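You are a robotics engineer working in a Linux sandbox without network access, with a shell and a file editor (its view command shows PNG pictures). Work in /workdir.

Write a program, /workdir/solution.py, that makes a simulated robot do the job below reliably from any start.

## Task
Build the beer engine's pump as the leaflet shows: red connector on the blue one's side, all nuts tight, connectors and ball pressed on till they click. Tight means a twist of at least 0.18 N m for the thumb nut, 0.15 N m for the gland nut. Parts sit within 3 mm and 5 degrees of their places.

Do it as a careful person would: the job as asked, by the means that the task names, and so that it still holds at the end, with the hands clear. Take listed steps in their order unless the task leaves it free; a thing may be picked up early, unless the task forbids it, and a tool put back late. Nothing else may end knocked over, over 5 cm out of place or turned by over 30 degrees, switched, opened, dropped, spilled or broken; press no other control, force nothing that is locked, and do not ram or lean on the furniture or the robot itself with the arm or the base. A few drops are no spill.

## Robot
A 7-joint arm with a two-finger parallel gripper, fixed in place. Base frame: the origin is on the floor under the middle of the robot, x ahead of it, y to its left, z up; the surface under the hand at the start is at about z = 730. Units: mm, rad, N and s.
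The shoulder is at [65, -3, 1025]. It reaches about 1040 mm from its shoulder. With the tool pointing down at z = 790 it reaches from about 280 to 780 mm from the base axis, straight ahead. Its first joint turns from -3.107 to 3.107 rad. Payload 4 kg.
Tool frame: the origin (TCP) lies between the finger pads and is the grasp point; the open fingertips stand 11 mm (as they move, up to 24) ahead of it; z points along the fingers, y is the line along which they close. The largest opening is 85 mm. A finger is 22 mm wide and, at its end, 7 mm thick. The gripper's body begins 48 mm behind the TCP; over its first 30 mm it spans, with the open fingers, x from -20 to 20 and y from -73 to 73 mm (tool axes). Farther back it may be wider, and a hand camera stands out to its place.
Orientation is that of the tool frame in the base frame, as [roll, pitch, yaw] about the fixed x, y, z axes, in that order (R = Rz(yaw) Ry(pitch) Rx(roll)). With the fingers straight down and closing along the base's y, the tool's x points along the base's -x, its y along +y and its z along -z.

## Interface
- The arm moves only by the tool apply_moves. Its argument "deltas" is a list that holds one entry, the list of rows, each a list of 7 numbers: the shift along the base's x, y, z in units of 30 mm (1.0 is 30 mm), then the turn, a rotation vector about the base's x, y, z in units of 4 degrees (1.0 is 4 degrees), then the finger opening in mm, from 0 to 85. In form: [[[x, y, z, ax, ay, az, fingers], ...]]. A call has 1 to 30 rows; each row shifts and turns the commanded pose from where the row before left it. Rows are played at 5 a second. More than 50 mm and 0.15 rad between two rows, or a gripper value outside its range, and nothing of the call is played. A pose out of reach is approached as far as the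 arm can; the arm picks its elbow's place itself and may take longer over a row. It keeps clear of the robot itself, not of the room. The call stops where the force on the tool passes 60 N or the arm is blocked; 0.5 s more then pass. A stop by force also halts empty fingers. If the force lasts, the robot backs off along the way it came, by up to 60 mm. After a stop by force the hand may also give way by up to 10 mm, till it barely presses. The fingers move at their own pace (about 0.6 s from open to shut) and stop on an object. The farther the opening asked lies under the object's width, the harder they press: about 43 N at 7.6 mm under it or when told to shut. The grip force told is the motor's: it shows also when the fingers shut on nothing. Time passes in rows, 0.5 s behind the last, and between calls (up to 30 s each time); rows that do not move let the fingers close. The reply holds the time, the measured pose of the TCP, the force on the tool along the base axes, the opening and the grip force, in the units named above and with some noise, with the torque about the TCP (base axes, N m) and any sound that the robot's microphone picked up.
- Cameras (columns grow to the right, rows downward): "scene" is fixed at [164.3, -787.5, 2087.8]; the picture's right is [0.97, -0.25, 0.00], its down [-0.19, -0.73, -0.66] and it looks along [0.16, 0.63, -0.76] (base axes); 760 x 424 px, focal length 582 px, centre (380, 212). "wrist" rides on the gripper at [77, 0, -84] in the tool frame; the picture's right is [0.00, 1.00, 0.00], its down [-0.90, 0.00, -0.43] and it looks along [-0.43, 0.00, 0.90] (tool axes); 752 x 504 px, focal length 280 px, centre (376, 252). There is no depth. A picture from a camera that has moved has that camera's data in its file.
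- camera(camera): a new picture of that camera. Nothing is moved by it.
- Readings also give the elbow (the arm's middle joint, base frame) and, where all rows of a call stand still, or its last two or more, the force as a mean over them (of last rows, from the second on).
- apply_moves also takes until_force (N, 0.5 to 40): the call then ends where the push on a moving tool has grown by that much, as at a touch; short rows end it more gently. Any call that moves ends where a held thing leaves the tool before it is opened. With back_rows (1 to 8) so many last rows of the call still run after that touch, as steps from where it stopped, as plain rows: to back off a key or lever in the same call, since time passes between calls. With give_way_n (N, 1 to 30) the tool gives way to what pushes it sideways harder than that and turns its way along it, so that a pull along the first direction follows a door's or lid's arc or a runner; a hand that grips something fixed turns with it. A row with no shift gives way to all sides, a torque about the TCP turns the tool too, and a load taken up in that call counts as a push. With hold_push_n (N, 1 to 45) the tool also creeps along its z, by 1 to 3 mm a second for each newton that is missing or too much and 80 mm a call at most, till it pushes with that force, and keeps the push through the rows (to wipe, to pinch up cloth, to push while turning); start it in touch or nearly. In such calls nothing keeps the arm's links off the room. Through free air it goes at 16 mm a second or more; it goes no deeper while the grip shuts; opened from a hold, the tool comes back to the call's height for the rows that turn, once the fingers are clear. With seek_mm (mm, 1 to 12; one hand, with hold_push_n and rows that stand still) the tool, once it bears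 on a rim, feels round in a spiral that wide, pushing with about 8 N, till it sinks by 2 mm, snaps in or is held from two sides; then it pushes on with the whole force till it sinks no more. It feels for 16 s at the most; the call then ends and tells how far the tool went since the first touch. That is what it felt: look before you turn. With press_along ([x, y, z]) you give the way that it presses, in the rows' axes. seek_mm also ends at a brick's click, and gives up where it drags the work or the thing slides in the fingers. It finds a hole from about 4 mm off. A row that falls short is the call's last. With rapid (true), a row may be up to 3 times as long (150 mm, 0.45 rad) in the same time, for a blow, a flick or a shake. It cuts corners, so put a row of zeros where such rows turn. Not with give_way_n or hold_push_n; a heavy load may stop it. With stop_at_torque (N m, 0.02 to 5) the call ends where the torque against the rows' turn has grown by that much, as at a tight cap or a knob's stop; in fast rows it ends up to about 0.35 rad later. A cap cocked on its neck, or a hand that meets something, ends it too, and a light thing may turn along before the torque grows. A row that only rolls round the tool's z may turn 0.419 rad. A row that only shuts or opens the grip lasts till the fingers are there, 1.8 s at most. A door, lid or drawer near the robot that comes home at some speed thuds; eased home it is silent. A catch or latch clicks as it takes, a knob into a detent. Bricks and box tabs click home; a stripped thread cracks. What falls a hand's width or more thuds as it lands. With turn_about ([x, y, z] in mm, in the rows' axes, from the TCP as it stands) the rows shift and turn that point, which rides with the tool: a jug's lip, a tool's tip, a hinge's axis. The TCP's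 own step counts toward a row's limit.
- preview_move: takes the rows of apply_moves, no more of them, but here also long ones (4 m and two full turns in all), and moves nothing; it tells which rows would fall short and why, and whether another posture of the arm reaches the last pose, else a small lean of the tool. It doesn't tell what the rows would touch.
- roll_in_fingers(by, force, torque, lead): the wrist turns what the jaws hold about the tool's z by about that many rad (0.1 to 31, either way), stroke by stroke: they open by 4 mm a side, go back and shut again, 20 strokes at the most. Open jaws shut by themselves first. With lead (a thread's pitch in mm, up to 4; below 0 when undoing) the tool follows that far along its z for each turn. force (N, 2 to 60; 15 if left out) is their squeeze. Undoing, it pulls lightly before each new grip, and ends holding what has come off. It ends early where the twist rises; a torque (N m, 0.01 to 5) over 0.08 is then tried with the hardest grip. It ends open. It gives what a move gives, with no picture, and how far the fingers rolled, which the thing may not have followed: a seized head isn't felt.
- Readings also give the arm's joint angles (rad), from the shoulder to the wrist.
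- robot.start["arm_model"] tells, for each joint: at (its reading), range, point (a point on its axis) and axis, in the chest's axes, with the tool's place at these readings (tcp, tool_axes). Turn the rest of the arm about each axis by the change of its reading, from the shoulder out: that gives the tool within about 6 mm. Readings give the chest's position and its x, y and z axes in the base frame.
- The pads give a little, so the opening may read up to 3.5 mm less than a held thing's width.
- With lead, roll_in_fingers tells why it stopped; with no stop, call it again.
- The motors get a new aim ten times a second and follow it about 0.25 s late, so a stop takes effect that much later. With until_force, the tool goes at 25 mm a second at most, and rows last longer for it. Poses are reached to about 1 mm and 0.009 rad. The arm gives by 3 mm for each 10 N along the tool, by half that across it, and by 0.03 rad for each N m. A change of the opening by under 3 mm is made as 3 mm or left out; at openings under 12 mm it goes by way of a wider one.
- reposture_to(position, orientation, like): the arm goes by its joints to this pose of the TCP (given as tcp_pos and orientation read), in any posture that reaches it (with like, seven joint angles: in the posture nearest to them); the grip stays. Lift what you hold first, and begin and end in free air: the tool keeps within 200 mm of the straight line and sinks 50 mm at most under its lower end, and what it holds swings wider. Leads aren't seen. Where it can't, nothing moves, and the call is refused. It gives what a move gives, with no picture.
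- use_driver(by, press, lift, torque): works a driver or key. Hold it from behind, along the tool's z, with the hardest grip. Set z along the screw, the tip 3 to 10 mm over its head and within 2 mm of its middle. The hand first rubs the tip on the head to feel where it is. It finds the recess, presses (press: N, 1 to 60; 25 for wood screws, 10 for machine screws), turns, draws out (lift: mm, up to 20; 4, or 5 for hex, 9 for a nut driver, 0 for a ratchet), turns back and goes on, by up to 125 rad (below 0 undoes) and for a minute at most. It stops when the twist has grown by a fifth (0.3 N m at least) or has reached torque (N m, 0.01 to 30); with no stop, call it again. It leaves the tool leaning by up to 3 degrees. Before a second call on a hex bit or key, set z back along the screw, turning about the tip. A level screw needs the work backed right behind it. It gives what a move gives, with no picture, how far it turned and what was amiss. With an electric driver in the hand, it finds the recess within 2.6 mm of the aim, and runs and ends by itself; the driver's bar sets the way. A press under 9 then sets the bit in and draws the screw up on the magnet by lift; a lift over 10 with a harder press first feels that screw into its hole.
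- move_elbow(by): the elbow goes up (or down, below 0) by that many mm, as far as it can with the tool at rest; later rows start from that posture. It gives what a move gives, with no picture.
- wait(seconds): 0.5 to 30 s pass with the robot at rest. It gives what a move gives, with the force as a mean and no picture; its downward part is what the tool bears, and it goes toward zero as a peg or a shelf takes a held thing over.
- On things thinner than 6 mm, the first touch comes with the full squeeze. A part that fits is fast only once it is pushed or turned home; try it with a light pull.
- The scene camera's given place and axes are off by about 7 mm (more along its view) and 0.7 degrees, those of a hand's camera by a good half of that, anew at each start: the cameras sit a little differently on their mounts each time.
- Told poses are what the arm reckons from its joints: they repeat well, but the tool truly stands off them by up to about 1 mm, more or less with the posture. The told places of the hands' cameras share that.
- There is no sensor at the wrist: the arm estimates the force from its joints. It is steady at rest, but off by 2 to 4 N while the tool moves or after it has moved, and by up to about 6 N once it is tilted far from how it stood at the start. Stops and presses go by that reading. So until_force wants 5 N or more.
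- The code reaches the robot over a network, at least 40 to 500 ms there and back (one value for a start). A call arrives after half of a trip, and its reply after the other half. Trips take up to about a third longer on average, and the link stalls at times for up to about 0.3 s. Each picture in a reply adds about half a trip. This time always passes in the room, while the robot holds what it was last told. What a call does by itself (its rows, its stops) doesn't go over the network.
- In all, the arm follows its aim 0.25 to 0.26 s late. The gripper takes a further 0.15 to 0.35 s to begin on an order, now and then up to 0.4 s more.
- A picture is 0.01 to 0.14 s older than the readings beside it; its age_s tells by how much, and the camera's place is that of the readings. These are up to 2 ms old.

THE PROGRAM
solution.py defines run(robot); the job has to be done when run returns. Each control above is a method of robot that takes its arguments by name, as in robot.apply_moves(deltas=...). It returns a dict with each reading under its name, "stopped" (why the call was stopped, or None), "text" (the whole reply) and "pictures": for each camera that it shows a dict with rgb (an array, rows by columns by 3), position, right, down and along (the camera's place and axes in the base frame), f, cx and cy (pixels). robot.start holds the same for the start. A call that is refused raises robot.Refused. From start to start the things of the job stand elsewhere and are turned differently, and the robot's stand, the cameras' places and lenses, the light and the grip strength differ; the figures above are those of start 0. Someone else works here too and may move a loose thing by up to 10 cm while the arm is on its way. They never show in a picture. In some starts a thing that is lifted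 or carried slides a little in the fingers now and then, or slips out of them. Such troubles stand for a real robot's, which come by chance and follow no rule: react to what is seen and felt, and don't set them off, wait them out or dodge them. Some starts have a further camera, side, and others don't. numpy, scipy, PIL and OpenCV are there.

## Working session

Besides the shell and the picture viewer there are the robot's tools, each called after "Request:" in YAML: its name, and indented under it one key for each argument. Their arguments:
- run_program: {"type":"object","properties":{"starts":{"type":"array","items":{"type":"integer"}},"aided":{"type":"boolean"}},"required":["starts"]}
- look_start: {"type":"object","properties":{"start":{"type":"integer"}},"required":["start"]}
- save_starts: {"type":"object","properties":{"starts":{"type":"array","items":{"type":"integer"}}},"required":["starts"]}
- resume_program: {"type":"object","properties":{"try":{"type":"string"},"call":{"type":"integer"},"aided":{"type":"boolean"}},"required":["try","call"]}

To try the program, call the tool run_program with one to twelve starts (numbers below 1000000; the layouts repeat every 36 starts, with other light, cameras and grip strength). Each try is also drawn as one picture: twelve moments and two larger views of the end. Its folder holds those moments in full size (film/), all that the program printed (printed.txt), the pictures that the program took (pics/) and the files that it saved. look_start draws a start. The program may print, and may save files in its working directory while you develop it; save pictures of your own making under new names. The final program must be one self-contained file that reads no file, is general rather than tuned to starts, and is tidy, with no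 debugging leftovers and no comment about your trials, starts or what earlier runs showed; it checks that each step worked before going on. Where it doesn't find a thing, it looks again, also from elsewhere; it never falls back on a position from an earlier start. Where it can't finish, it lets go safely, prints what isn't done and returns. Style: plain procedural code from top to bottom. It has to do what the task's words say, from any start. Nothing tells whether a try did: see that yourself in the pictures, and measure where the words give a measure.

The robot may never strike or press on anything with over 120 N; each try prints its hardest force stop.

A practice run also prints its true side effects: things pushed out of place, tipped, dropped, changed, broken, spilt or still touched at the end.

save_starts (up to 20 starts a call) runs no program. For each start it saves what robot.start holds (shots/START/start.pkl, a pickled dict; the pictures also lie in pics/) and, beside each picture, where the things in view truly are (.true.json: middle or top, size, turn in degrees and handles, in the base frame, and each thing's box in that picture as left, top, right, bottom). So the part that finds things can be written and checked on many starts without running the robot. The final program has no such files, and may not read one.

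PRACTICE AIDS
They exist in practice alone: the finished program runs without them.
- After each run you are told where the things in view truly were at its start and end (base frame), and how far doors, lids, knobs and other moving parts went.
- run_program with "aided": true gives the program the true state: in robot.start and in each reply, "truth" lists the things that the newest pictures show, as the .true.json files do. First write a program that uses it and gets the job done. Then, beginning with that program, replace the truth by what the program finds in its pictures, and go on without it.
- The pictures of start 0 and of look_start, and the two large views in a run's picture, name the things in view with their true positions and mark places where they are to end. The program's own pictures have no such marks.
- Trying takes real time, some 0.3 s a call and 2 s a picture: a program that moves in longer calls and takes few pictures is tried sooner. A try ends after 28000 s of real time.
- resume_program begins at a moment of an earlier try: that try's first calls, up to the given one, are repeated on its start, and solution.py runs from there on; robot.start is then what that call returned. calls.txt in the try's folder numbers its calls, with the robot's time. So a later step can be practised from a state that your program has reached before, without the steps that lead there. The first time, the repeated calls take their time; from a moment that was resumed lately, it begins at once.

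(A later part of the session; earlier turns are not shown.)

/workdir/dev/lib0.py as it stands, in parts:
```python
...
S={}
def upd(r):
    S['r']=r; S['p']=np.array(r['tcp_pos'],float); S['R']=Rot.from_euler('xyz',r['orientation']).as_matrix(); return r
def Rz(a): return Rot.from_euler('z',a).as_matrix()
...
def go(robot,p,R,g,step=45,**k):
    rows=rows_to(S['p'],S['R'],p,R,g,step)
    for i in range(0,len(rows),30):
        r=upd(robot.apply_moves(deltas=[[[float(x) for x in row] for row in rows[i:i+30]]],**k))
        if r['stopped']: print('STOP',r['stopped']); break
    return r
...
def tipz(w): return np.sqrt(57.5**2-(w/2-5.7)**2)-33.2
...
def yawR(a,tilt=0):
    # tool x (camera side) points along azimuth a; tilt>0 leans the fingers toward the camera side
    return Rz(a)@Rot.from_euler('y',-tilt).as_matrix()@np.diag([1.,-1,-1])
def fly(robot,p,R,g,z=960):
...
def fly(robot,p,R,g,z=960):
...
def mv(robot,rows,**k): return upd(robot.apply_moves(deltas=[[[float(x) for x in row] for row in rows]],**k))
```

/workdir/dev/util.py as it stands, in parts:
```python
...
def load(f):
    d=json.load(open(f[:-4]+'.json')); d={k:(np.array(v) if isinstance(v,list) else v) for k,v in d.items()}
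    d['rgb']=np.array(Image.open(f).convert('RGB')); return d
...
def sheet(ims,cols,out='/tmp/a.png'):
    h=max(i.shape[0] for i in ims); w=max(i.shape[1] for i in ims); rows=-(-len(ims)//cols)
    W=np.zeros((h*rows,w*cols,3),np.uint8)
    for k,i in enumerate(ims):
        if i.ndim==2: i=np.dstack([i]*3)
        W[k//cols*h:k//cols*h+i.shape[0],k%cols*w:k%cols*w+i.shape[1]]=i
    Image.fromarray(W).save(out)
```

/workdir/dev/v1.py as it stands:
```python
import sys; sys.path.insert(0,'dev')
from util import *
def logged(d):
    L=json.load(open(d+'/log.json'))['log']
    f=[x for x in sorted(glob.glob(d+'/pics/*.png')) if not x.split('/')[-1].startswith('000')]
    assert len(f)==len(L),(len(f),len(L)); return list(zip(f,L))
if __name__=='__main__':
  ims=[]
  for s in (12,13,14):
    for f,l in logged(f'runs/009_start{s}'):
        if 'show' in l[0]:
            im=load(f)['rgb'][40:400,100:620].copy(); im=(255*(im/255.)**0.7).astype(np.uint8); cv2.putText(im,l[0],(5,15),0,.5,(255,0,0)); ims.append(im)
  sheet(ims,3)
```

View /tmp/a.png

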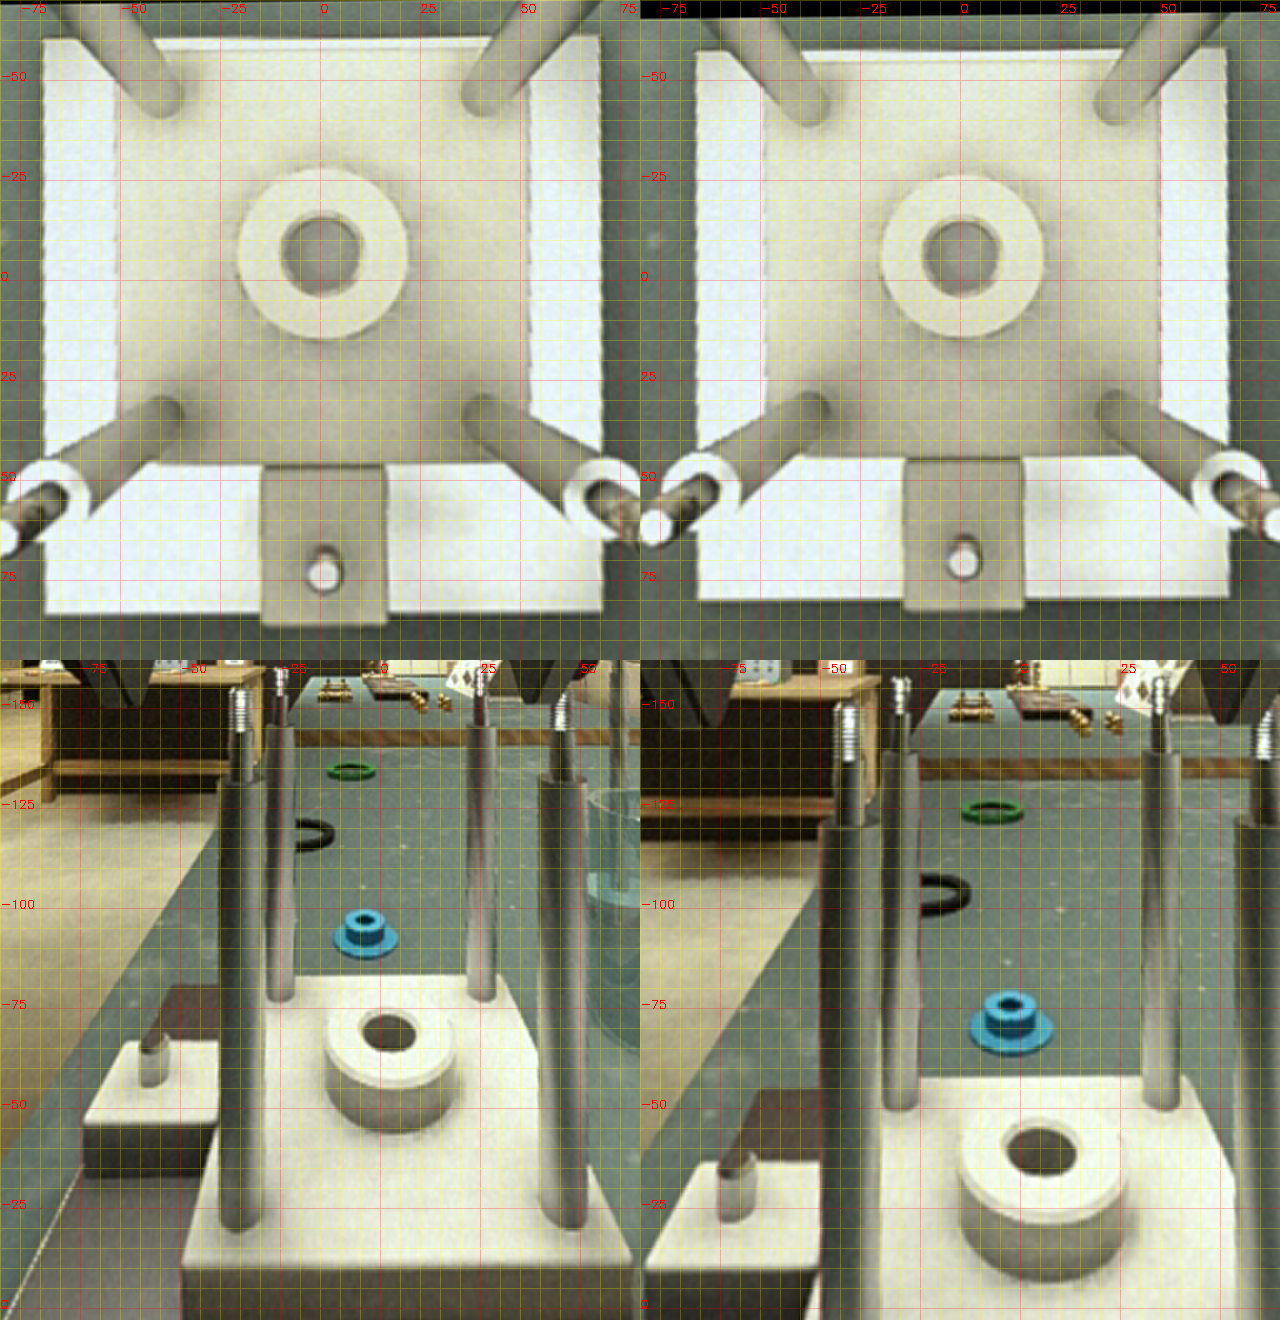

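```bash
cd /workdir; cat > dev/p1.py <<'E'
import json,sys
def run(robot):
    sys.stdout=open('out.txt','w',buffering=1)
    upd(robot.start); S['model']=robot.start['arm_model']
    st={369:6,470:15,452:10,523:3}[round(S['p'][0]-.01)]
    th={}
    def note(r):
        for t in r.get('truth',[]): th[t['name']]=t
    note(robot.start); log=[]
    def pic(tag,cam='wrist'):
        r=robot.camera(camera=cam); note(r); log.append((tag,cam,S['r']['tcp_pos'],S['r']['orientation'],S['r']['gripper_width'])); json.dump(dict(log=log,things=th),open('log.json','w')); return r
    def sh(tag): r=S['r']; print(tag,r['time'],r['tcp_pos'],'F',r['wrist_force'],'M',r['moment'],'w',r['gripper_width'],r['grip_force'],r['stopped'] or '',[l for l in r['text'].split('\n') if 'sound' in l or 'hear' in l])
    def trial(n,off,g0,gs,tip,a=None,tilt=0,lift=40):
        c=np.array(th[n]['centre']); az=np.arctan2(c[1],c[0]-60) if a is None else a; R=yawR(az,tilt)
        p=np.array([c[0],c[1],730+tip])-R[:,2]*tipz(gs[-1])+R[:,1]*off
        if tilt: p-=R[:,0]*(-11*np.sign(tilt))*0.6; p[2]+=0.4*11*abs(np.sin(tilt))
        if np.linalg.norm(S['p'][:2]-p[:2])>60: fly(robot,p+[0,0,40],R,g0)
        else: go(robot,p+[0,0,40],R,g0)
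        go(robot,p,R,g0,step=20)
        for g in gs: mv(robot,[[0]*6+[g]]); sh(f'{n} off{off} g{g}')
        pic(f'{n} {off} {g} grip')
        go(robot,p+[0,0,lift],R,g,step=8); upd(robot.wait(seconds=.5)); sh(' lifted'); pic('lifted'); print('   ',th[n]['centre'],th[n]['tilt'])
        mv(robot,[[0,1,0,0,0,0,g],[0,-1,0,0,0,0,g]]*2+[[0,0,1.5,0,0,0,g]]*2+[[0,0,-1.5,0,0,0,g]]*2); sh(' shaken'); pic('shaken'); print('   ',th[n]['centre'],th[n]['tilt'])
        go(robot,p+[0,0,.5],R,g,step=15); mv(robot,[[0]*6+[g0]]); go(robot,p+[0,0,40],R,g0); note(robot.camera(camera='scene')); log.append(('x','scene'))
    if st==6:
        trial('bottom seal',0,72,[55],1.5); trial('bottom seal',0,72,[51],1.5); trial('bottom seal',0,72,[54,50,46,42,38],1.5); trial('bottom seal',25.5,18,[0],1.5)
    if st==15:
        trial('top seal',0,74,[56],1.5); trial('top seal',0,74,[52],1.5); trial('top seal',0,74,[56,52,48,44,40],1.5); trial('top seal',26,18,[0],1.5)
    if st==3:
        trial('top block',0,40,[18,0],22); trial('flap valve',0,36,[17,14],4.5); trial('gland seal',0,34,[18],1.5)
        trial('thumb nut',0,40,[0],6)
    if st==10:
        t=th['pump base']; y=np.radians(t['yaw']); c=np.array(t['centre'])+Rz(y)@[0,18.5,0]; c[2]=730+28+tipz(43); R=yawR(y+np.pi/2)
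        fly(robot,c,R,58); sh('at'); pic('at'); mv(robot,[[0]*6+[0]]); sh('grip')
        for i in range(3): mv(robot,[[0,0.25,0,0,0,0,0]]*3); sh('drag')
        for i in range(3): mv(robot,[[0,0,0,0,0,-1,0]]*4); sh('turn')
        pic('turned'); print(th['pump base'])
        for i in range(3): mv(robot,[[0,0,0.2,0,0,0,0]]); sh('lift')
        mv(robot,[[0,0,-0.2,0,0,0,0]]*3); mv(robot,[[0]*6+[58]]); go(robot,S['p']+[0,0,200],S['R'],58); pic('end')
    json.dump(dict(log=log,things=th),open('log.json','w'))
E
cat dev/lib0.py dev/p1.py > solution.py
```

```text
(no output)
```

Request:
run_program:
  starts: [6,15,3,10]
  aided: true

```text
start 6: the program ran to its end; ended at 72 s after 57 calls; force stops 0; side effects: none; picture: runs/010_start6/film.png
truly, at the start (base frame, mm): pump base middle [468.0, 39.0, 808.0], turned 85.0 degrees; foot valve middle [372.0, -107.0, 743.0], turned -73.0 degrees; bottom seal middle [367.0, 382.0, 734.0], turned 161.0 degrees; pump barrel middle [625.0, 30.0, 777.0], turned -157.0 degrees; piston middle [389.0, 263.0, 810.0], turned 142.0 degrees; flap valve middle [331.0, 58.0, 736.0], turned -9.0 degrees; top seal middle [598.0, 216.0, 734.0], turned 48.0 degrees; top block middle [569.0, -217.0, 747.0], turned -21.0 degrees; gland seal middle [586.0, 128.0, 734.0], turned 154.0 degrees; thumb nut middle [469.0, 165.0, 737.0], turned -75.0 degrees; thumb nut middle [288.0, -104.0, 737.0], turned 143.0 degrees; thumb nut middle [710.0, -326.0, 737.0], turned -82.0 degrees; thumb nut middle [312.0, -44.0, 737.0], turned 175.0 degrees; gland nut middle [629.0, -53.0, 741.0], turned -141.0 degrees; rod ball middle [388.0, -356.0, 739.0], turned 6.0 degrees; inlet connector middle [575.0, -436.0, 739.0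], turned -1.0 degrees
truly, at the end (base frame, mm): pump base middle [468.0, 39.0, 808.0], turned 85.0 degrees; foot valve middle [372.0, -107.0, 743.0], turned -73.0 degrees; bottom seal middle [372.0, 379.0, 734.0], turned 160.0 degrees; pump barrel middle [625.0, 30.0, 777.0], turned -157.0 degrees; piston middle [389.0, 263.0, 810.0], turned 142.0 degrees; flap valve middle [331.0, 58.0, 736.0], turned -9.0 degrees; top seal middle [598.0, 216.0, 734.0], turned 48.0 degrees; top block middle [569.0, -217.0, 747.0], turned -21.0 degrees; thumb nut middle [469.0, 165.0, 737.0], turned -75.0 degrees; thumb nut middle [288.0, -104.0, 737.0], turned 143.0 degrees; thumb nut middle [710.0, -326.0, 737.0], turned -82.0 degrees; thumb nut middle [312.0, -44.0, 737.0], turned 175.0 degrees; gland nut middle [629.0, -53.0, 741.0], turned -141.0 degrees; rod ball middle [388.0, -356.0, 739.0], turned 6.0 degrees; inlet connector middle [575.0, -436.0, 739.0], turned -1.0 degrees; outlet connector middle [401.0, -246.0, 739.0], turned -108.0 degrees

start 15: the program crashed; ended at 0 s after 0 calls; force stops 0; side effects: none; picture: runs/010_start15/film.png
truly, at the start (base frame, mm): pump base middle [508.0, 51.0, 808.0], turned 97.0 degrees; foot valve middle [370.0, 248.0, 743.0], turned 11.0 degrees; bottom seal middle [375.0, 390.0, 734.0], turned -70.0 degrees; pump barrel middle [597.0, 354.0, 777.0], turned 40.0 degrees; piston middle [516.0, 381.0, 810.0], turned -62.0 degrees; flap valve middle [459.0, 286.0, 736.0], turned -172.0 degrees; top seal middle [797.0, 314.0, 734.0], turned 65.0 degrees; top block middle [625.0, -230.0, 747.0], turned -178.0 degrees; gland seal middle [457.0, -246.0, 734.0], turned 65.0 degrees; thumb nut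 middle [411.0, 220.0, 737.0], turned -77.0 degrees; thumb nut middle [568.0, -433.0, 737.0], turned 179.0 degrees; thumb nut middle [409.0, -93.0, 737.0], turned -38.0 degrees; thumb nut middle [677.0, -400.0, 737.0], turned -15.0 degrees; gland nut middle [510.0, -518.0, 741.0], turned -82.0 degrees; inlet connector middle [461.0, -147.0, 739.0], turned 132.0 degrees; outlet connector middle [529.0, -336.0, 739.0], turned 73.0 degrees
truly, at the end (base frame, mm): pump base middle [508.0, 51.0, 808.0], turned 97.0 degrees; foot valve middle [370.0, 248.0, 743.0], turned 11.0 degrees; bottom seal middle [375.0, 390.0, 734.0], turned -70.0 degrees; pump barrel middle [597.0, 354.0, 777.0], turned 40.0 degrees; piston middle [516.0, 381.0, 810.0], turned -62.0 degrees; flap valve middle [459.0, 286.0, 736.0], turned -172.0 degrees; top seal middle [797.0, 314.0, 734.0], turned 65.0 degrees; top block middle [625.0, -230.0, 747.0], turned -178.0 degrees; gland seal middle [457.0, -246.0, 734.0], turned 65.0 degrees; thumb nut middle [411.0, 220.0, 737.0], turned -77.0 degrees; thumb nut middle [568.0, -433.0, 737.0], turned 179.0 degrees; thumb nut middle [409.0, -93.0, 737.0], turned -38.0 degrees; thumb nut middle [677.0, -400.0, 737.0], turned -15.0 degrees; gland nut middle [510.0, -518.0, 741.0], turned -82.0 degrees; inlet connector middle [461.0, -147.0, 739.0], turned 132.0 degrees; outlet connector middle [529.0, -336.0, 739.0], turned 73.0 degrees
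Traceback (most recent call last):
  File "solution.py", line 147, in run
    trial('top seal',0,74,[56],1.5); trial('top seal',0,74,[52],1.5); trial('top seal',0,74,[56,52,48,44,40],1.5); trial('top seal',26,18,[0],1.5)
    ~~~~~^^^^^^^^^^^^^^^^^^^^^^^^^^
  File "solution.py", line 136, in trial
    if np.linalg.norm(S['p'][:2]-p[:2])>60: fly(robot,p+[0,0,40],R,g0)
                                            ~~~^^^^^^^^^^^^^^^^^^^^^^^
  File "solution.py", line 105, in fly
    est=q1[0]+q1[6]-q[0]-q[6]; dy=est+wrap(ya(R)-ya(R0)-est)
        ~~^^^
TypeError: 'NoneType' object is not subscriptable

start 3: the program ran to its end; ended at 68 s after 61 calls; force stops 0; side effects: none; picture: runs/010_start3/film.png
truly, at the start (base frame, mm): pump base middle [490.0, -41.0, 808.0], turned -99.0 degrees; foot valve middle [582.0, -153.0, 743.0], turned -107.0 degrees; bottom seal middle [344.0, 151.0, 734.0], turned 150.0 degrees; pump barrel middle [515.0, 268.0, 777.0], turned 51.0 degrees; piston middle [366.0, 404.0, 810.0], turned -130.0 degrees; flap valve middle [552.0, 108.0, 736.0], turned 111.0 degrees; top seal middle [662.0, 390.0, 734.0], turned -172.0 degrees; top block middle [389.0, -313.0, 747.0], turned 9.0 degrees; gland seal middle [317.0, -203.0, 734.0], turned 27.0 degrees; thumb nut middle [291.0, -73.0, 737.0], turned -15.0 degrees; thumb nut middle [308.0, 51.0, 737.0], turned 129.0 degrees; thumb nut middle [622.0, -228.0, 737.0], turned 156.0 degrees; thumb nut middle [288.0, -282.0, 737.0], turned -106.0 degrees; gland nut middle [736.0, -283.0, 741.0], turned 62.0 degrees; rod ball middle [621.0, -146.0, 739.0], turned -6.0 degrees; inlet connector middle [546.0, -207.0, 739.0], turned -125.0 degrees
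truly, at the end (base frame, mm): pump base middle [490.0, -41.0, 808.0], turned -99.0 degrees; foot valve middle [582.0, -153.0, 743.0], turned -107.0 degrees; pump barrel middle [515.0, 268.0, 777.0], turned 51.0 degrees; flap valve middle [552.0, 108.0, 736.0], turned 116.0 degrees; top seal middle [662.0, 390.0, 734.0], turned -172.0 degrees; top block middle [388.0, -313.0, 747.0], turned 9.0 degrees; gland seal middle [316.0, -202.0, 734.0], turned 30.0 degrees; thumb nut middle [622.0, -228.0, 737.0], turned 156.0 degrees; thumb nut middle [288.0, -281.0, 737.0], turned -105.0 degrees; gland nut middle [736.0, -283.0, 741.0], turned 62.0 degrees; rod ball middle [621.0, -146.0, 739.0], turned -6.0 degrees; inlet connector middle [546.0, -207.0, 739.0], turned -125.0 degrees; outlet connector middle [528.0, -401.0, 739.0], turned -55.0 degrees

start 10: the program ran to its end; ended at 25 s after 18 calls; force stops 0; side effects: none; picture: runs/010_start10/film.png
truly, at the start (base frame, mm): pump base middle [508.0, -57.0, 808.0], turned 19.0 degrees; foot valve middle [374.0, -81.0, 743.0], turned -80.0 degrees; bottom seal middle [352.0, 119.0, 734.0], turned 53.0 degrees; pump barrel middle [431.0, 271.0, 777.0], turned 2.0 degrees; piston middle [534.0, 397.0, 810.0], turned 127.0 degrees; flap valve middle [447.0, 136.0, 736.0], turned 30.0 degrees; top seal middle [405.0, 407.0, 734.0], turned -157.0 degrees; top block middle [557.0, -278.0, 747.0], turned 128.0 degrees; gland seal middle [534.0, 82.0, 734.0], turned -26.0 degrees; thumb nut middle [322.0, 19.0, 737.0], turned -14.0 degrees; thumb nut middle [312.0, -106.0, 737.0], turned 93.0 degrees; thumb nut middle [436.0, -263.0, 737.0], turned -77.0 degrees; thumb nut middle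 [566.0, -462.0, 737.0], turned 19.0 degrees; gland nut middle [309.0, -188.0, 741.0], turned -92.0 degrees; rod ball middle [627.0, -417.0, 739.0], turned 158.0 degrees; inlet connector middle [390.0, -369.0, 739.0], turned 44.0 degrees
truly, at the end (base frame, mm): pump base middle [494.0, 6.0, 808.0], turned -14.0 degrees; foot valve middle [374.0, -81.0, 743.0], turned -80.0 degrees; bottom seal middle [352.0, 119.0, 734.0], turned 53.0 degrees; pump barrel middle [431.0, 271.0, 777.0], turned 2.0 degrees; piston middle [534.0, 397.0, 810.0], turned 127.0 degrees; flap valve middle [447.0, 136.0, 736.0], turned 30.0 degrees; top seal middle [405.0, 407.0, 734.0], turned -157.0 degrees; top block middle [557.0, -278.0, 747.0], turned 128.0 degrees; gland seal middle [530.0, 100.0, 734.0], turned -28.0 degrees; thumb nut middle [322.0, 19.0, 737.0], turned -14.0 degrees; thumb nut middle [312.0, -106.0, 737.0], turned 93.0 degrees; thumb nut middle [436.0, -263.0, 737.0], turned -77.0 degrees; thumb nut middle [566.0, -462.0, 737.0], turned 19.0 degrees; gland nut middle [309.0, -188.0, 741.0], turned -92.0 degrees; rod ball middle [627.0, -417.0, 739.0], turned 158.0 degrees; inlet connector middle [390.0, -369.0, 739.0], turned 44.0 degrees
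```

```bash
cd /workdir; cut -c1-190 runs/010_start*/out.txt
```

```text
at 4.6 [502.3, -39.3, 780.3] F [1.7, 2.8, 0.3] M [-0.47, 0.3, 0.07] w 58.3 0.0  []
grip 6.6 [501.7, -40.1, 780.2] F [2.5, 1.8, 2.2] M [-0.61, 0.91, -0.02] w 42.5 42.6  []
drag 7.9 [501.5, -26.1, 779.8] F [-0.3, -11.3, 6.6] M [-0.84, 0.18, -0.14] w 42.5 43.2  []
drag 9.2 [501.0, -3.3, 779.3] F [0.6, -8.4, 0.4] M [-0.6, 0.08, 0.03] w 42.5 43.1  []
drag 10.5 [500.6, 21.2, 778.6] F [-0.6, -7.3, 4.7] M [-0.99, -0.25, -0.14] w 42.5 42.6  []
turn 12.7 [501.3, 28.3, 779.2] F [0.7, -0.8, 1.1] M [-0.29, 0.26, 0.05] w 41.6 37.8  []
turn 14.2 [500.9, 28.4, 779.8] F [-3.0, 1.1, 1.7] M [-0.33, -0.44, 0.34] w 41.6 38.8  []
turn 15.7 [501.4, 28.7, 780.3] F [-2.5, 3.9, 1.7] M [0.66, -0.29, 1.36] w 41.6 39.5  []
{'name': 'pump base', 'centre': [495.0, 6.0, 808.0], 'size': [150.0, 155.0, 156.0], 'yaw': -10.0, 'tilt': 0, 'foot_top_z': [730.0, 886.0]}
lift 16.9 [501.5, 26.9, 780.6] F [1.7, 2.6, -17.6] M [-0.46, 0.37, 0.11] w 41.6 39.1  []
lift 17.7 [500.3, 28.5, 790.6] F [-1.2, 2.7, -18.1] M [-0.26, -0.05, -0.01] w 41.2 36.7  []
lift 18.6 [501.5, 28.0, 797.9] F [1.1, 2.1, -19.1] M [-0.15, -0.02, 0.03] w 41.2 37.2  []
top block off0 g18 9.0 [388.8, -313.2, 776.7] F [-1.0, -1.1, 1.3] M [0.21, -0.16, 0.05] w 23.7 41.1  []
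top block off0 g0 9.8 [388.8, -313.2, 776.7] F [-1.0, -1.2, 1.2] M [0.2, -0.12, 0.07] w 23.7 41.4  []
 lifted 12.5 [389.6, -313.2, 816.3] F [-0.4, -0.4, -1.8] M [0.07, -0.08, -0.13] w 23.7 40.6  []
    [389.0, -313.0, 787.0] 1
 shaken 14.7 [389.9, -313.2, 817.1] F [-2.6, -1.0, 0.3] M [0.17, -0.33, -0.05] w 23.7 40.7  []
    [389.0, -313.0, 788.0] 0
flap valve off0 g17 26.8 [552.3, 107.8, 760.1] F [0.1, 0.3, 1.8] M [-0.06, -0.1, 0.03] w 16.8 4.8  []
flap valve off0 g14 28.5 [552.1, 107.8, 759.7] F [-1.1, -1.0, 2.0] M [0.15, -0.22, -0.02] w 14.8 7.8  []
STOP stopped in row 3: the held thing left the tool; the commanded pose is now the measured one
 lifted 30.6 [552.6, 108.0, 781.7] F [-2.1, 1.5, -0.2] M [-0.13, -0.3, -0.04] w 14.0 0.1  []
    [552.0, 108.0, 736.0] 0
 shaken 33.0 [552.7, 107.9, 781.9] F [-1.6, 1.2, 0.8] M [-0.17, -0.32, 0.03] w 14.4 0.2  []
    [552.0, 108.0, 736.0] 0
gland seal off0 g18 44.6 [317.0, -203.2, 755.4] F [-0.2, 0.2, 1.0] M [0.11, -0.04, -0.01] w 17.6 4.6  []
 lifted 47.5 [317.0, -202.8, 796.0] F [-1.0, 0.7, 0.6] M [-0.07, -0.23, -0.17] w 17.6 5.4  []
    [316.0, -202.0, 775.0] 1
 shaken 49.7 [317.0, -202.9, 795.9] F [-0.1, -0.2, 1.2] M [0.02, -0.13, -0.01] w 17.6 4.8  []
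    [316.0, -202.0, 775.0] 1
thumb nut off0 g0 59.3 [288.2, -282.7, 760.6] F [-0.8, 0.5, 1.5] M [-0.05, -0.09, -0.09] w 25.6 42.3  []
 lifted 62.2 [288.4, -281.9, 799.8] F [-2.0, -1.6, 1.2] M [0.23, -0.34, -0.12] w 25.6 41.7  []
    [288.0, -282.0, 777.0] 0
 shaken 64.5 [288.1, -282.8, 799.9] F [-1.1, 0.5, 2.4] M [-0.14, -0.19, 0.0] w 25.6 42.0  []
    [288.0, -282.0, 777.0] 0
bottom seal off0 g55 9.2 [366.8, 381.9, 751.3] F [-1.9, -0.7, 2.0] M [0.05, -0.3, 0.07] w 55.6 0.3  []
 lifted 12.8 [366.3, 381.8, 791.3] F [-0.8, 0.1, -1.2] M [-0.06, -0.25, -0.21] w 55.3 0.1  []
    [370.0, 381.0, 734.0] 0
 shaken 15.5 [367.1, 382.4, 792.3] F [-0.6, 0.4, 0.7] M [-0.02, -0.05, -0.03] w 55.3 0.1  []
    [370.0, 381.0, 734.0] 0
bottom seal off0 g51 24.2 [369.5, 379.7, 752.8] F [-1.0, 0.4, -0.1] M [-0.24, -0.31, -0.03] w 51.7 1.3  []
 lifted 27.6 [368.6, 379.7, 791.6] F [-0.9, -0.1, -1.6] M [-0.05, -0.01, 0.05] w 51.1 0.0  []
    [370.0, 380.0, 734.0] 0
 shaken 30.4 [368.2, 380.3, 792.3] F [-0.5, 0.2, 0.0] M [0.02, -0.12, -0.1] w 51.1 0.0  []
    [370.0, 380.0, 734.0] 0
bottom seal off0 g54 40.0 [371.4, 379.9, 753.7] F [0.6, -1.1, 1.7] M [-0.05, 0.08, -0.04] w 54.4 0.8  []
bottom seal off0 g50 41.9 [371.4, 379.9, 753.9] F [0.2, -1.3, 1.4] M [0.02, -0.03, -0.01] w 49.7 0.7  []
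bottom seal off0 g46 43.5 [371.4, 379.8, 754.0] F [0.3, -1.0, 1.6] M [-0.01, -0.15, -0.03] w 46.4 1.2  []
bottom seal off0 g42 44.9 [371.3, 379.9, 754.7] F [0.4, -1.4, 1.7] M [0.03, -0.09, -0.03] w 41.2 3.4  []
bottom seal off0 g38 46.1 [371.3, 379.7, 754.4] F [-0.5, -0.5, 3.0] M [-0.09, -0.31, -0.12] w 38.9 4.6 stopped in row 1: the held thing left the tool; the commanded pose is now the measured 
 lifted 49.4 [370.7, 380.8, 794.5] F [-0.1, -0.3, -2.0] M [-0.11, -0.05, -0.14] w 38.9 3.7  []
    [371.0, 380.0, 774.0] 0
 shaken 52.1 [371.1, 380.0, 794.1] F [-0.8, 0.4, 0.9] M [-0.25, -0.07, 0.17] w 38.9 4.0  []
    [370.0, 380.0, 774.0] 0
bottom seal off25.5 g0 60.9 [390.3, 364.1, 755.3] F [-0.5, 0.1, -0.1] M [-0.19, -0.27, -0.05] w 9.2 33.0  []
 lifted 64.4 [391.3, 363.6, 795.1] F [-0.1, 0.8, -1.2] M [-0.02, -0.12, -0.12] w 9.2 32.3  []
    [372.0, 379.0, 774.0] 0
 shaken 67.2 [390.9, 363.7, 795.4] F [1.4, -0.7, 0.7] M [0.13, 0.04, -0.1] w 9.2 32.6  []
    [372.0, 379.0, 775.0] 0
```

```bash
cd /workdir; cat > dev/v2.py <<'E'
from v1 import *
ims=[]
for s in (3,6):
    for f,l in logged(f'runs/010_start{s}'):
        if l[1]=='wrist' and l[0]!='shaken':
            im=cv2.resize(load(f)['rgb'][200:380,276:476].copy(),None,fx=2,fy=2,interpolation=cv2.INTER_CUBIC); im=(255*(im/255.)**0.6).astype(np.uint8); cv2.putText(im,l[0],(5,15),0,.5,(255,0,0)); ims.append(im)
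sheet(ims[2:6]+ims[10:],4)
E
python3 dev/v2.py
```

```text
(no output)
```

View /tmp/a.png

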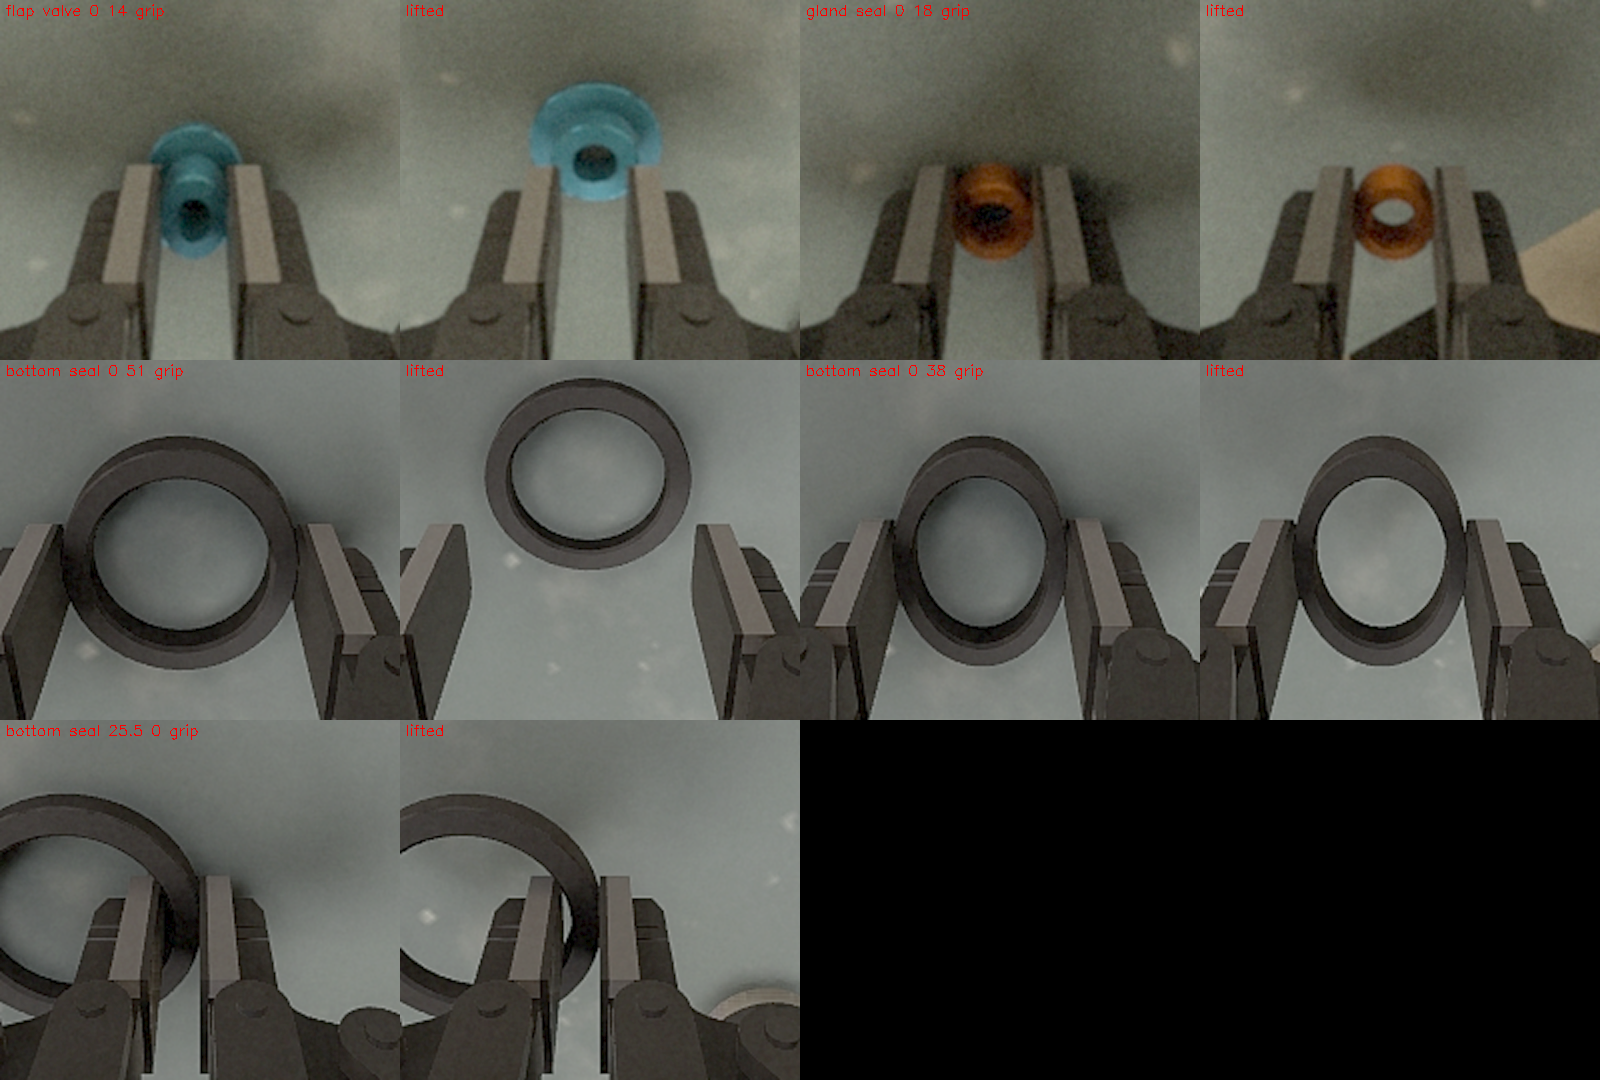

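```bash
cd /workdir; python3 - <<'E'
s=open('dev/p1.py').read()
a=s.index("    if st==6:"); b=s.rindex("    json.dump")
s=s[:a]+"""    if st in (6,3):
        for g in (17,14,11,17,0): trial('flap valve',0,36,[g],4.5)
    if st==10:
        trial('top seal',26,18,[0],1.5); trial('top seal',26,18,[0],2,tilt=0.6); trial('top seal',0,74,[44],1.5); trial('flap valve',0,46,[28],0.3); trial('flap valve',0,36,[16],4.5,tilt=.5)
"""+s[b:]
s=s.replace("; pic('shaken'); print('   ',th[n]['centre'],th[n]['tilt'])","").replace("note(robot.camera(camera='scene')); log.append(('x','scene'))","pic('x')")
open('dev/p1.py','w').write(s)
E
cat dev/lib0.py dev/p1.py > solution.py
```

```text
(no output)
```

Request:
run_program:
  starts: [6,3,10]
  aided: true

```text
start 6: the program ran to its end; ended at 77 s after 61 calls; force stops 11, the hardest at 67 N; side effects: eng base is still touched; picture: runs/011_start6/film.png
truly, at the start (base frame, mm): pump base middle [468.0, 39.0, 808.0], turned 85.0 degrees; foot valve middle [372.0, -107.0, 743.0], turned -73.0 degrees; bottom seal middle [367.0, 382.0, 734.0], turned 161.0 degrees; pump barrel middle [625.0, 30.0, 777.0], turned -157.0 degrees; piston middle [389.0, 263.0, 810.0], turned 142.0 degrees; flap valve middle [331.0, 58.0, 736.0], turned -9.0 degrees; top seal middle [598.0, 216.0, 734.0], turned 48.0 degrees; top block middle [569.0, -217.0, 747.0], turned -21.0 degrees; gland seal middle [586.0, 128.0, 734.0], turned 154.0 degrees; thumb nut middle [469.0, 165.0, 737.0], turned -75.0 degrees; thumb nut middle [288.0, -104.0, 737.0], turned 143.0 degrees; thumb nut middle [710.0, -326.0, 737.0], turned -82.0 degrees; thumb nut middle [312.0, -44.0, 737.0], turned 175.0 degrees; gland nut middle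 [629.0, -53.0, 741.0], turned -141.0 degrees; rod ball middle [388.0, -356.0, 739.0], turned 6.0 degrees; inlet connector middle [575.0, -436.0, 739.0], turned -1.0 degrees
truly, at the end (base frame, mm): pump base middle [463.0, 33.0, 808.0], turned 89.0 degrees; foot valve middle [372.0, -107.0, 743.0], turned -73.0 degrees; pump barrel middle [625.0, 30.0, 777.0], turned -157.0 degrees; piston middle [389.0, 263.0, 810.0], turned 142.0 degrees; flap valve middle [331.0, 58.0, 736.0], turned -9.0 degrees; top seal middle [598.0, 216.0, 734.0], turned 48.0 degrees; top block middle [569.0, -217.0, 747.0], turned -21.0 degrees; thumb nut middle [288.0, -104.0, 737.0], turned 143.0 degrees; thumb nut middle [710.0, -326.0, 737.0], turned -82.0 degrees; thumb nut middle [312.0, -44.0, 737.0], turned 175.0 degrees; gland nut middle [629.0, -53.0, 741.0], turned -141.0 degrees; rod ball middle [388.0, -356.0, 739.0], turned 6.0 degrees; inlet connector middle [575.0, -436.0, 739.0], turned -1.0 degrees; outlet connector middle [401.0, -246.0, 739.0], turned -108.0 degrees

start 3: the program ran to its end; ended at 66 s after 61 calls; force stops 0; side effects: none; picture: runs/011_start3/film.png
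truly, at the start (base frame, mm): pump base middle [490.0, -41.0, 808.0], turned -99.0 degrees; foot valve middle [582.0, -153.0, 743.0], turned -107.0 degrees; bottom seal middle [344.0, 151.0, 734.0], turned 150.0 degrees; pump barrel middle [515.0, 268.0, 777.0], turned 51.0 degrees; piston middle [366.0, 404.0, 810.0], turned -130.0 degrees; flap valve middle [552.0, 108.0, 736.0], turned 111.0 degrees; top seal middle [662.0, 390.0, 734.0], turned -172.0 degrees; top block middle [389.0, -313.0, 747.0], turned 9.0 degrees; gland seal middle [317.0, -203.0, 734.0], turned 27.0 degrees; thumb nut middle [291.0, -73.0, 737.0], turned -15.0 degrees; thumb nut middle [308.0, 51.0, 737.0], turned 129.0 degrees; thumb nut middle [622.0, -228.0, 737.0], turned 156.0 degrees; thumb nut middle [288.0, -282.0, 737.0], turned -106.0 degrees; gland nut middle [736.0, -283.0, 741.0], turned 62.0 degrees; rod ball middle [621.0, -146.0, 739.0], turned -6.0 degrees; inlet connector middle [546.0, -207.0, 739.0], turned -125.0 degrees
truly, at the end (base frame, mm): pump base middle [490.0, -41.0, 808.0], turned -99.0 degrees; foot valve middle [582.0, -153.0, 743.0], turned -107.0 degrees; bottom seal middle [344.0, 151.0, 734.0], turned 150.0 degrees; pump barrel middle [515.0, 268.0, 777.0], turned 51.0 degrees; piston middle [366.0, 404.0, 810.0], turned -130.0 degrees; flap valve middle [550.0, 105.0, 736.0], turned 116.0 degrees; top block middle [389.0, -313.0, 747.0], turned 9.0 degrees; gland seal middle [317.0, -203.0, 734.0], turned 27.0 degrees; thumb nut middle [291.0, -73.0, 737.0], turned -15.0 degrees; thumb nut middle [308.0, 51.0, 737.0], turned 129.0 degrees; thumb nut middle [622.0, -228.0, 737.0], turned 156.0 degrees; thumb nut middle [288.0, -282.0, 737.0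], turned -106.0 degrees; gland nut middle [736.0, -283.0, 741.0], turned 62.0 degrees; rod ball middle [621.0, -146.0, 739.0], turned -6.0 degrees; inlet connector middle [546.0, -207.0, 739.0], turned -125.0 degrees; outlet connector middle [528.0, -401.0, 739.0], turned -55.0 degrees

start 10: the program ran to its end; ended at 80 s after 63 calls; force stops 0; side effects: none; picture: runs/011_start10/film.png
truly, at the start (base frame, mm): pump base middle [508.0, -57.0, 808.0], turned 19.0 degrees; foot valve middle [374.0, -81.0, 743.0], turned -80.0 degrees; bottom seal middle [352.0, 119.0, 734.0], turned 53.0 degrees; pump barrel middle [431.0, 271.0, 777.0], turned 2.0 degrees; piston middle [534.0, 397.0, 810.0], turned 127.0 degrees; flap valve middle [447.0, 136.0, 736.0], turned 30.0 degrees; top seal middle [405.0, 407.0, 734.0], turned -157.0 degrees; top block middle [557.0, -278.0, 747.0], turned 128.0 degrees; gland seal middle [534.0, 82.0, 734.0], turned -26.0 degrees; thumb nut middle [322.0, 19.0, 737.0], turned -14.0 degrees; thumb nut middle [312.0, -106.0, 737.0], turned 93.0 degrees; thumb nut middle [436.0, -263.0, 737.0], turned -77.0 degrees; thumb nut middle [566.0, -462.0, 737.0], turned 19.0 degrees; gland nut middle [309.0, -188.0, 741.0], turned -92.0 degrees; rod ball middle [627.0, -417.0, 739.0], turned 158.0 degrees; inlet connector middle [390.0, -369.0, 739.0], turned 44.0 degrees
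truly, at the end (base frame, mm): pump base middle [508.0, -57.0, 808.0], turned 19.0 degrees; foot valve middle [374.0, -81.0, 743.0], turned -80.0 degrees; bottom seal middle [352.0, 119.0, 734.0], turned 53.0 degrees; pump barrel middle [431.0, 271.0, 777.0], turned 2.0 degrees; piston middle [534.0, 397.0, 810.0], turned 127.0 degrees; flap valve middle [447.0, 137.0, 736.0], turned 31.0 degrees; top seal middle [403.0, 405.0, 734.0], turned -156.0 degrees; gland seal middle [534.0, 82.0, 734.0], turned -26.0 degrees; thumb nut middle [322.0, 19.0, 737.0], turned -14.0 degrees; thumb nut middle [312.0, -106.0, 737.0], turned 93.0 degrees; thumb nut middle [436.0, -263.0, 737.0], turned -77.0 degrees; gland nut middle [309.0, -188.0, 741.0], turned -92.0 degrees; inlet connector middle [390.0, -369.0, 739.0], turned 44.0 degrees; outlet connector middle [380.0, -301.0, 739.0], turned 18.0 degrees; leaflet middle [748.0, 31.0, 863.0], turned -86.0 degrees
```

```bash
cd /workdir; sed 's/F \[.*\] w/w/' runs/011_start*/out.txt | cut -c1-130
```

```text
top seal off26 g0 8.5 [425.1, 390.0, 755.1] w 10.1 42.5  []
 lifted 12.0 [425.1, 390.0, 795.3] w 10.1 42.7  []
    [406.0, 406.0, 775.0] 0
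 shaken 14.5 [425.1, 389.8, 796.5] w 10.1 42.3  []
top seal off26 g0 23.2 [420.4, 384.1, 757.1] w 8.5 42.7  []
 lifted 26.6 [421.0, 384.7, 798.5] w 8.5 42.8  []
    [405.0, 406.0, 776.0] 1
 shaken 29.4 [420.9, 384.4, 798.2] w 7.9 42.8  []
top seal off0 g44 37.7 [404.6, 405.7, 756.8] w 51.7 15.0  []
STOP stopped in row 4: the held thing left the tool; the commanded pose is now the measured one
 lifted 40.3 [404.5, 403.6, 774.7] w 42.8 0.1  []
    [403.0, 405.0, 734.0] 0
 shaken 43.0 [404.3, 403.7, 774.6] w 42.8 0.0  []
flap valve off0 g28 55.2 [448.0, 137.0, 756.5] w 27.5 0.3  []
 lifted 58.4 [445.9, 135.0, 791.2] w 27.5 0.0  []
    [447.0, 137.0, 736.0] 0
 shaken 60.9 [445.7, 135.3, 791.4] w 27.5 0.0  []
flap valve off0 g16 69.5 [441.7, 135.2, 761.6] w 16.7 4.1  []
 lifted 72.7 [441.5, 135.1, 799.9] w 16.7 3.9  []
    [447.0, 137.0, 774.0] 0
 shaken 75.5 [441.8, 135.1, 801.2] w 16.7 4.3  []
flap valve off0 g17 10.1 [552.9, 108.2, 758.8] w 17.6 3.4  []
 lifted 12.8 [551.0, 108.5, 798.6] w 17.6 2.7  []
    [550.0, 108.0, 776.0] 0
 shaken 15.1 [551.8, 108.1, 799.3] w 17.6 3.1  []
flap valve off0 g14 21.4 [548.8, 106.6, 759.6] w 14.0 11.9  []
 lifted 24.1 [550.4, 106.9, 798.0] w 14.0 11.1  []
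    [551.0, 107.0, 774.0] 1
 shaken 26.5 [550.3, 107.3, 798.5] w 14.0 11.7  []
flap valve off0 g11 33.4 [551.4, 107.2, 759.6] w 13.3 13.6  []
 lifted 36.1 [551.4, 107.2, 798.0] w 13.3 14.6  []
    [551.0, 107.0, 775.0] 1
 shaken 38.3 [551.0, 108.2, 797.8] w 13.3 13.5  []
flap valve off0 g17 44.5 [551.5, 105.3, 758.6] w 17.6 2.6  []
 lifted 47.4 [550.7, 105.9, 798.8] w 17.6 3.1  []
    [550.0, 106.0, 776.0] 1
 shaken 49.6 [551.9, 106.5, 800.0] w 17.6 2.9  []
flap valve off0 g0 56.0 [550.0, 104.4, 757.9] w 13.3 42.1  []
 lifted 58.9 [549.9, 105.0, 798.7] w 13.3 41.9  []
    [550.0, 105.0, 777.0] 0
 shaken 61.9 [549.8, 105.1, 797.5] w 13.7 41.8  []
STOP stopped in row 4: the force on the tool passed its limit at 60 N (the readings are from after the stop); the commanded pose i
STOP stopped in row 3: the force on the tool passed its limit at 62 N (the readings are from after the stop); the commanded pose i
flap valve off0 g17 10.5 [346.0, 61.0, 790.6] w 17.3 0.0  []
 lifted 13.5 [333.2, 58.7, 800.8] w 17.3 0.0  []
    [331.0, 58.0, 736.0] 0
 shaken 16.2 [332.3, 58.8, 800.3] w 17.3 0.0  []
STOP stopped in row 3: the force on the tool passed its limit at 66 N (the readings are from after the stop); the commanded pose i
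STOP stopped in row 3: the force on the tool passed its limit at 67 N (the readings are from after the stop); the commanded pose i
flap valve off0 g14 24.1 [345.4, 60.0, 790.2] w 14.0 0.0  []
 lifted 27.1 [332.1, 58.4, 800.7] w 14.0 0.0  []
    [331.0, 58.0, 736.0] 0
 shaken 29.8 [330.6, 57.7, 800.0] w 14.0 0.1  []
STOP stopped in row 3: the force on the tool passed its limit at 62 N (the readings are from after the stop); the commanded pose i
STOP stopped in row 3: the force on the tool passed its limit at 63 N (the readings are from after the stop); the commanded pose i
flap valve off0 g11 38.1 [345.5, 59.7, 789.1] w 11.2 0.1  []
 lifted 41.1 [331.3, 57.9, 799.2] w 11.2 0.0  []
    [331.0, 58.0, 736.0] 0
 shaken 43.8 [331.1, 57.9, 799.2] w 11.2 0.1  []
STOP stopped in row 3: the force on the tool passed its limit at 60 N (the readings are from after the stop); the commanded pose i
STOP stopped in row 3: the force on the tool passed its limit at 64 N (the readings are from after the stop); the commanded pose i
flap valve off0 g17 51.9 [345.3, 59.4, 788.9] w 17.3 0.1  []
 lifted 55.0 [331.1, 57.6, 799.4] w 17.3 0.0  []
    [331.0, 58.0, 736.0] 0
 shaken 57.7 [331.2, 57.9, 799.1] w 17.3 0.0  []
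STOP stopped in row 3: the force on the tool passed its limit at 61 N (the readings are from after the stop); the commanded pose i
STOP stopped in row 3: the force on the tool passed its limit at 63 N (the readings are from after the stop); the commanded pose i
flap valve off0 g0 66.5 [345.4, 58.6, 788.8] w 0.0 25.4  []
 lifted 69.5 [331.0, 58.5, 798.8] w 0.0 25.6  []
    [331.0, 58.0, 736.0] 0
 shaken 72.2 [331.3, 58.8, 798.9] w 0.0 26.2  []
STOP stopped in row 3: the force on the tool passed its limit at 63 N (the readings are from after the stop); the commanded pose i
```

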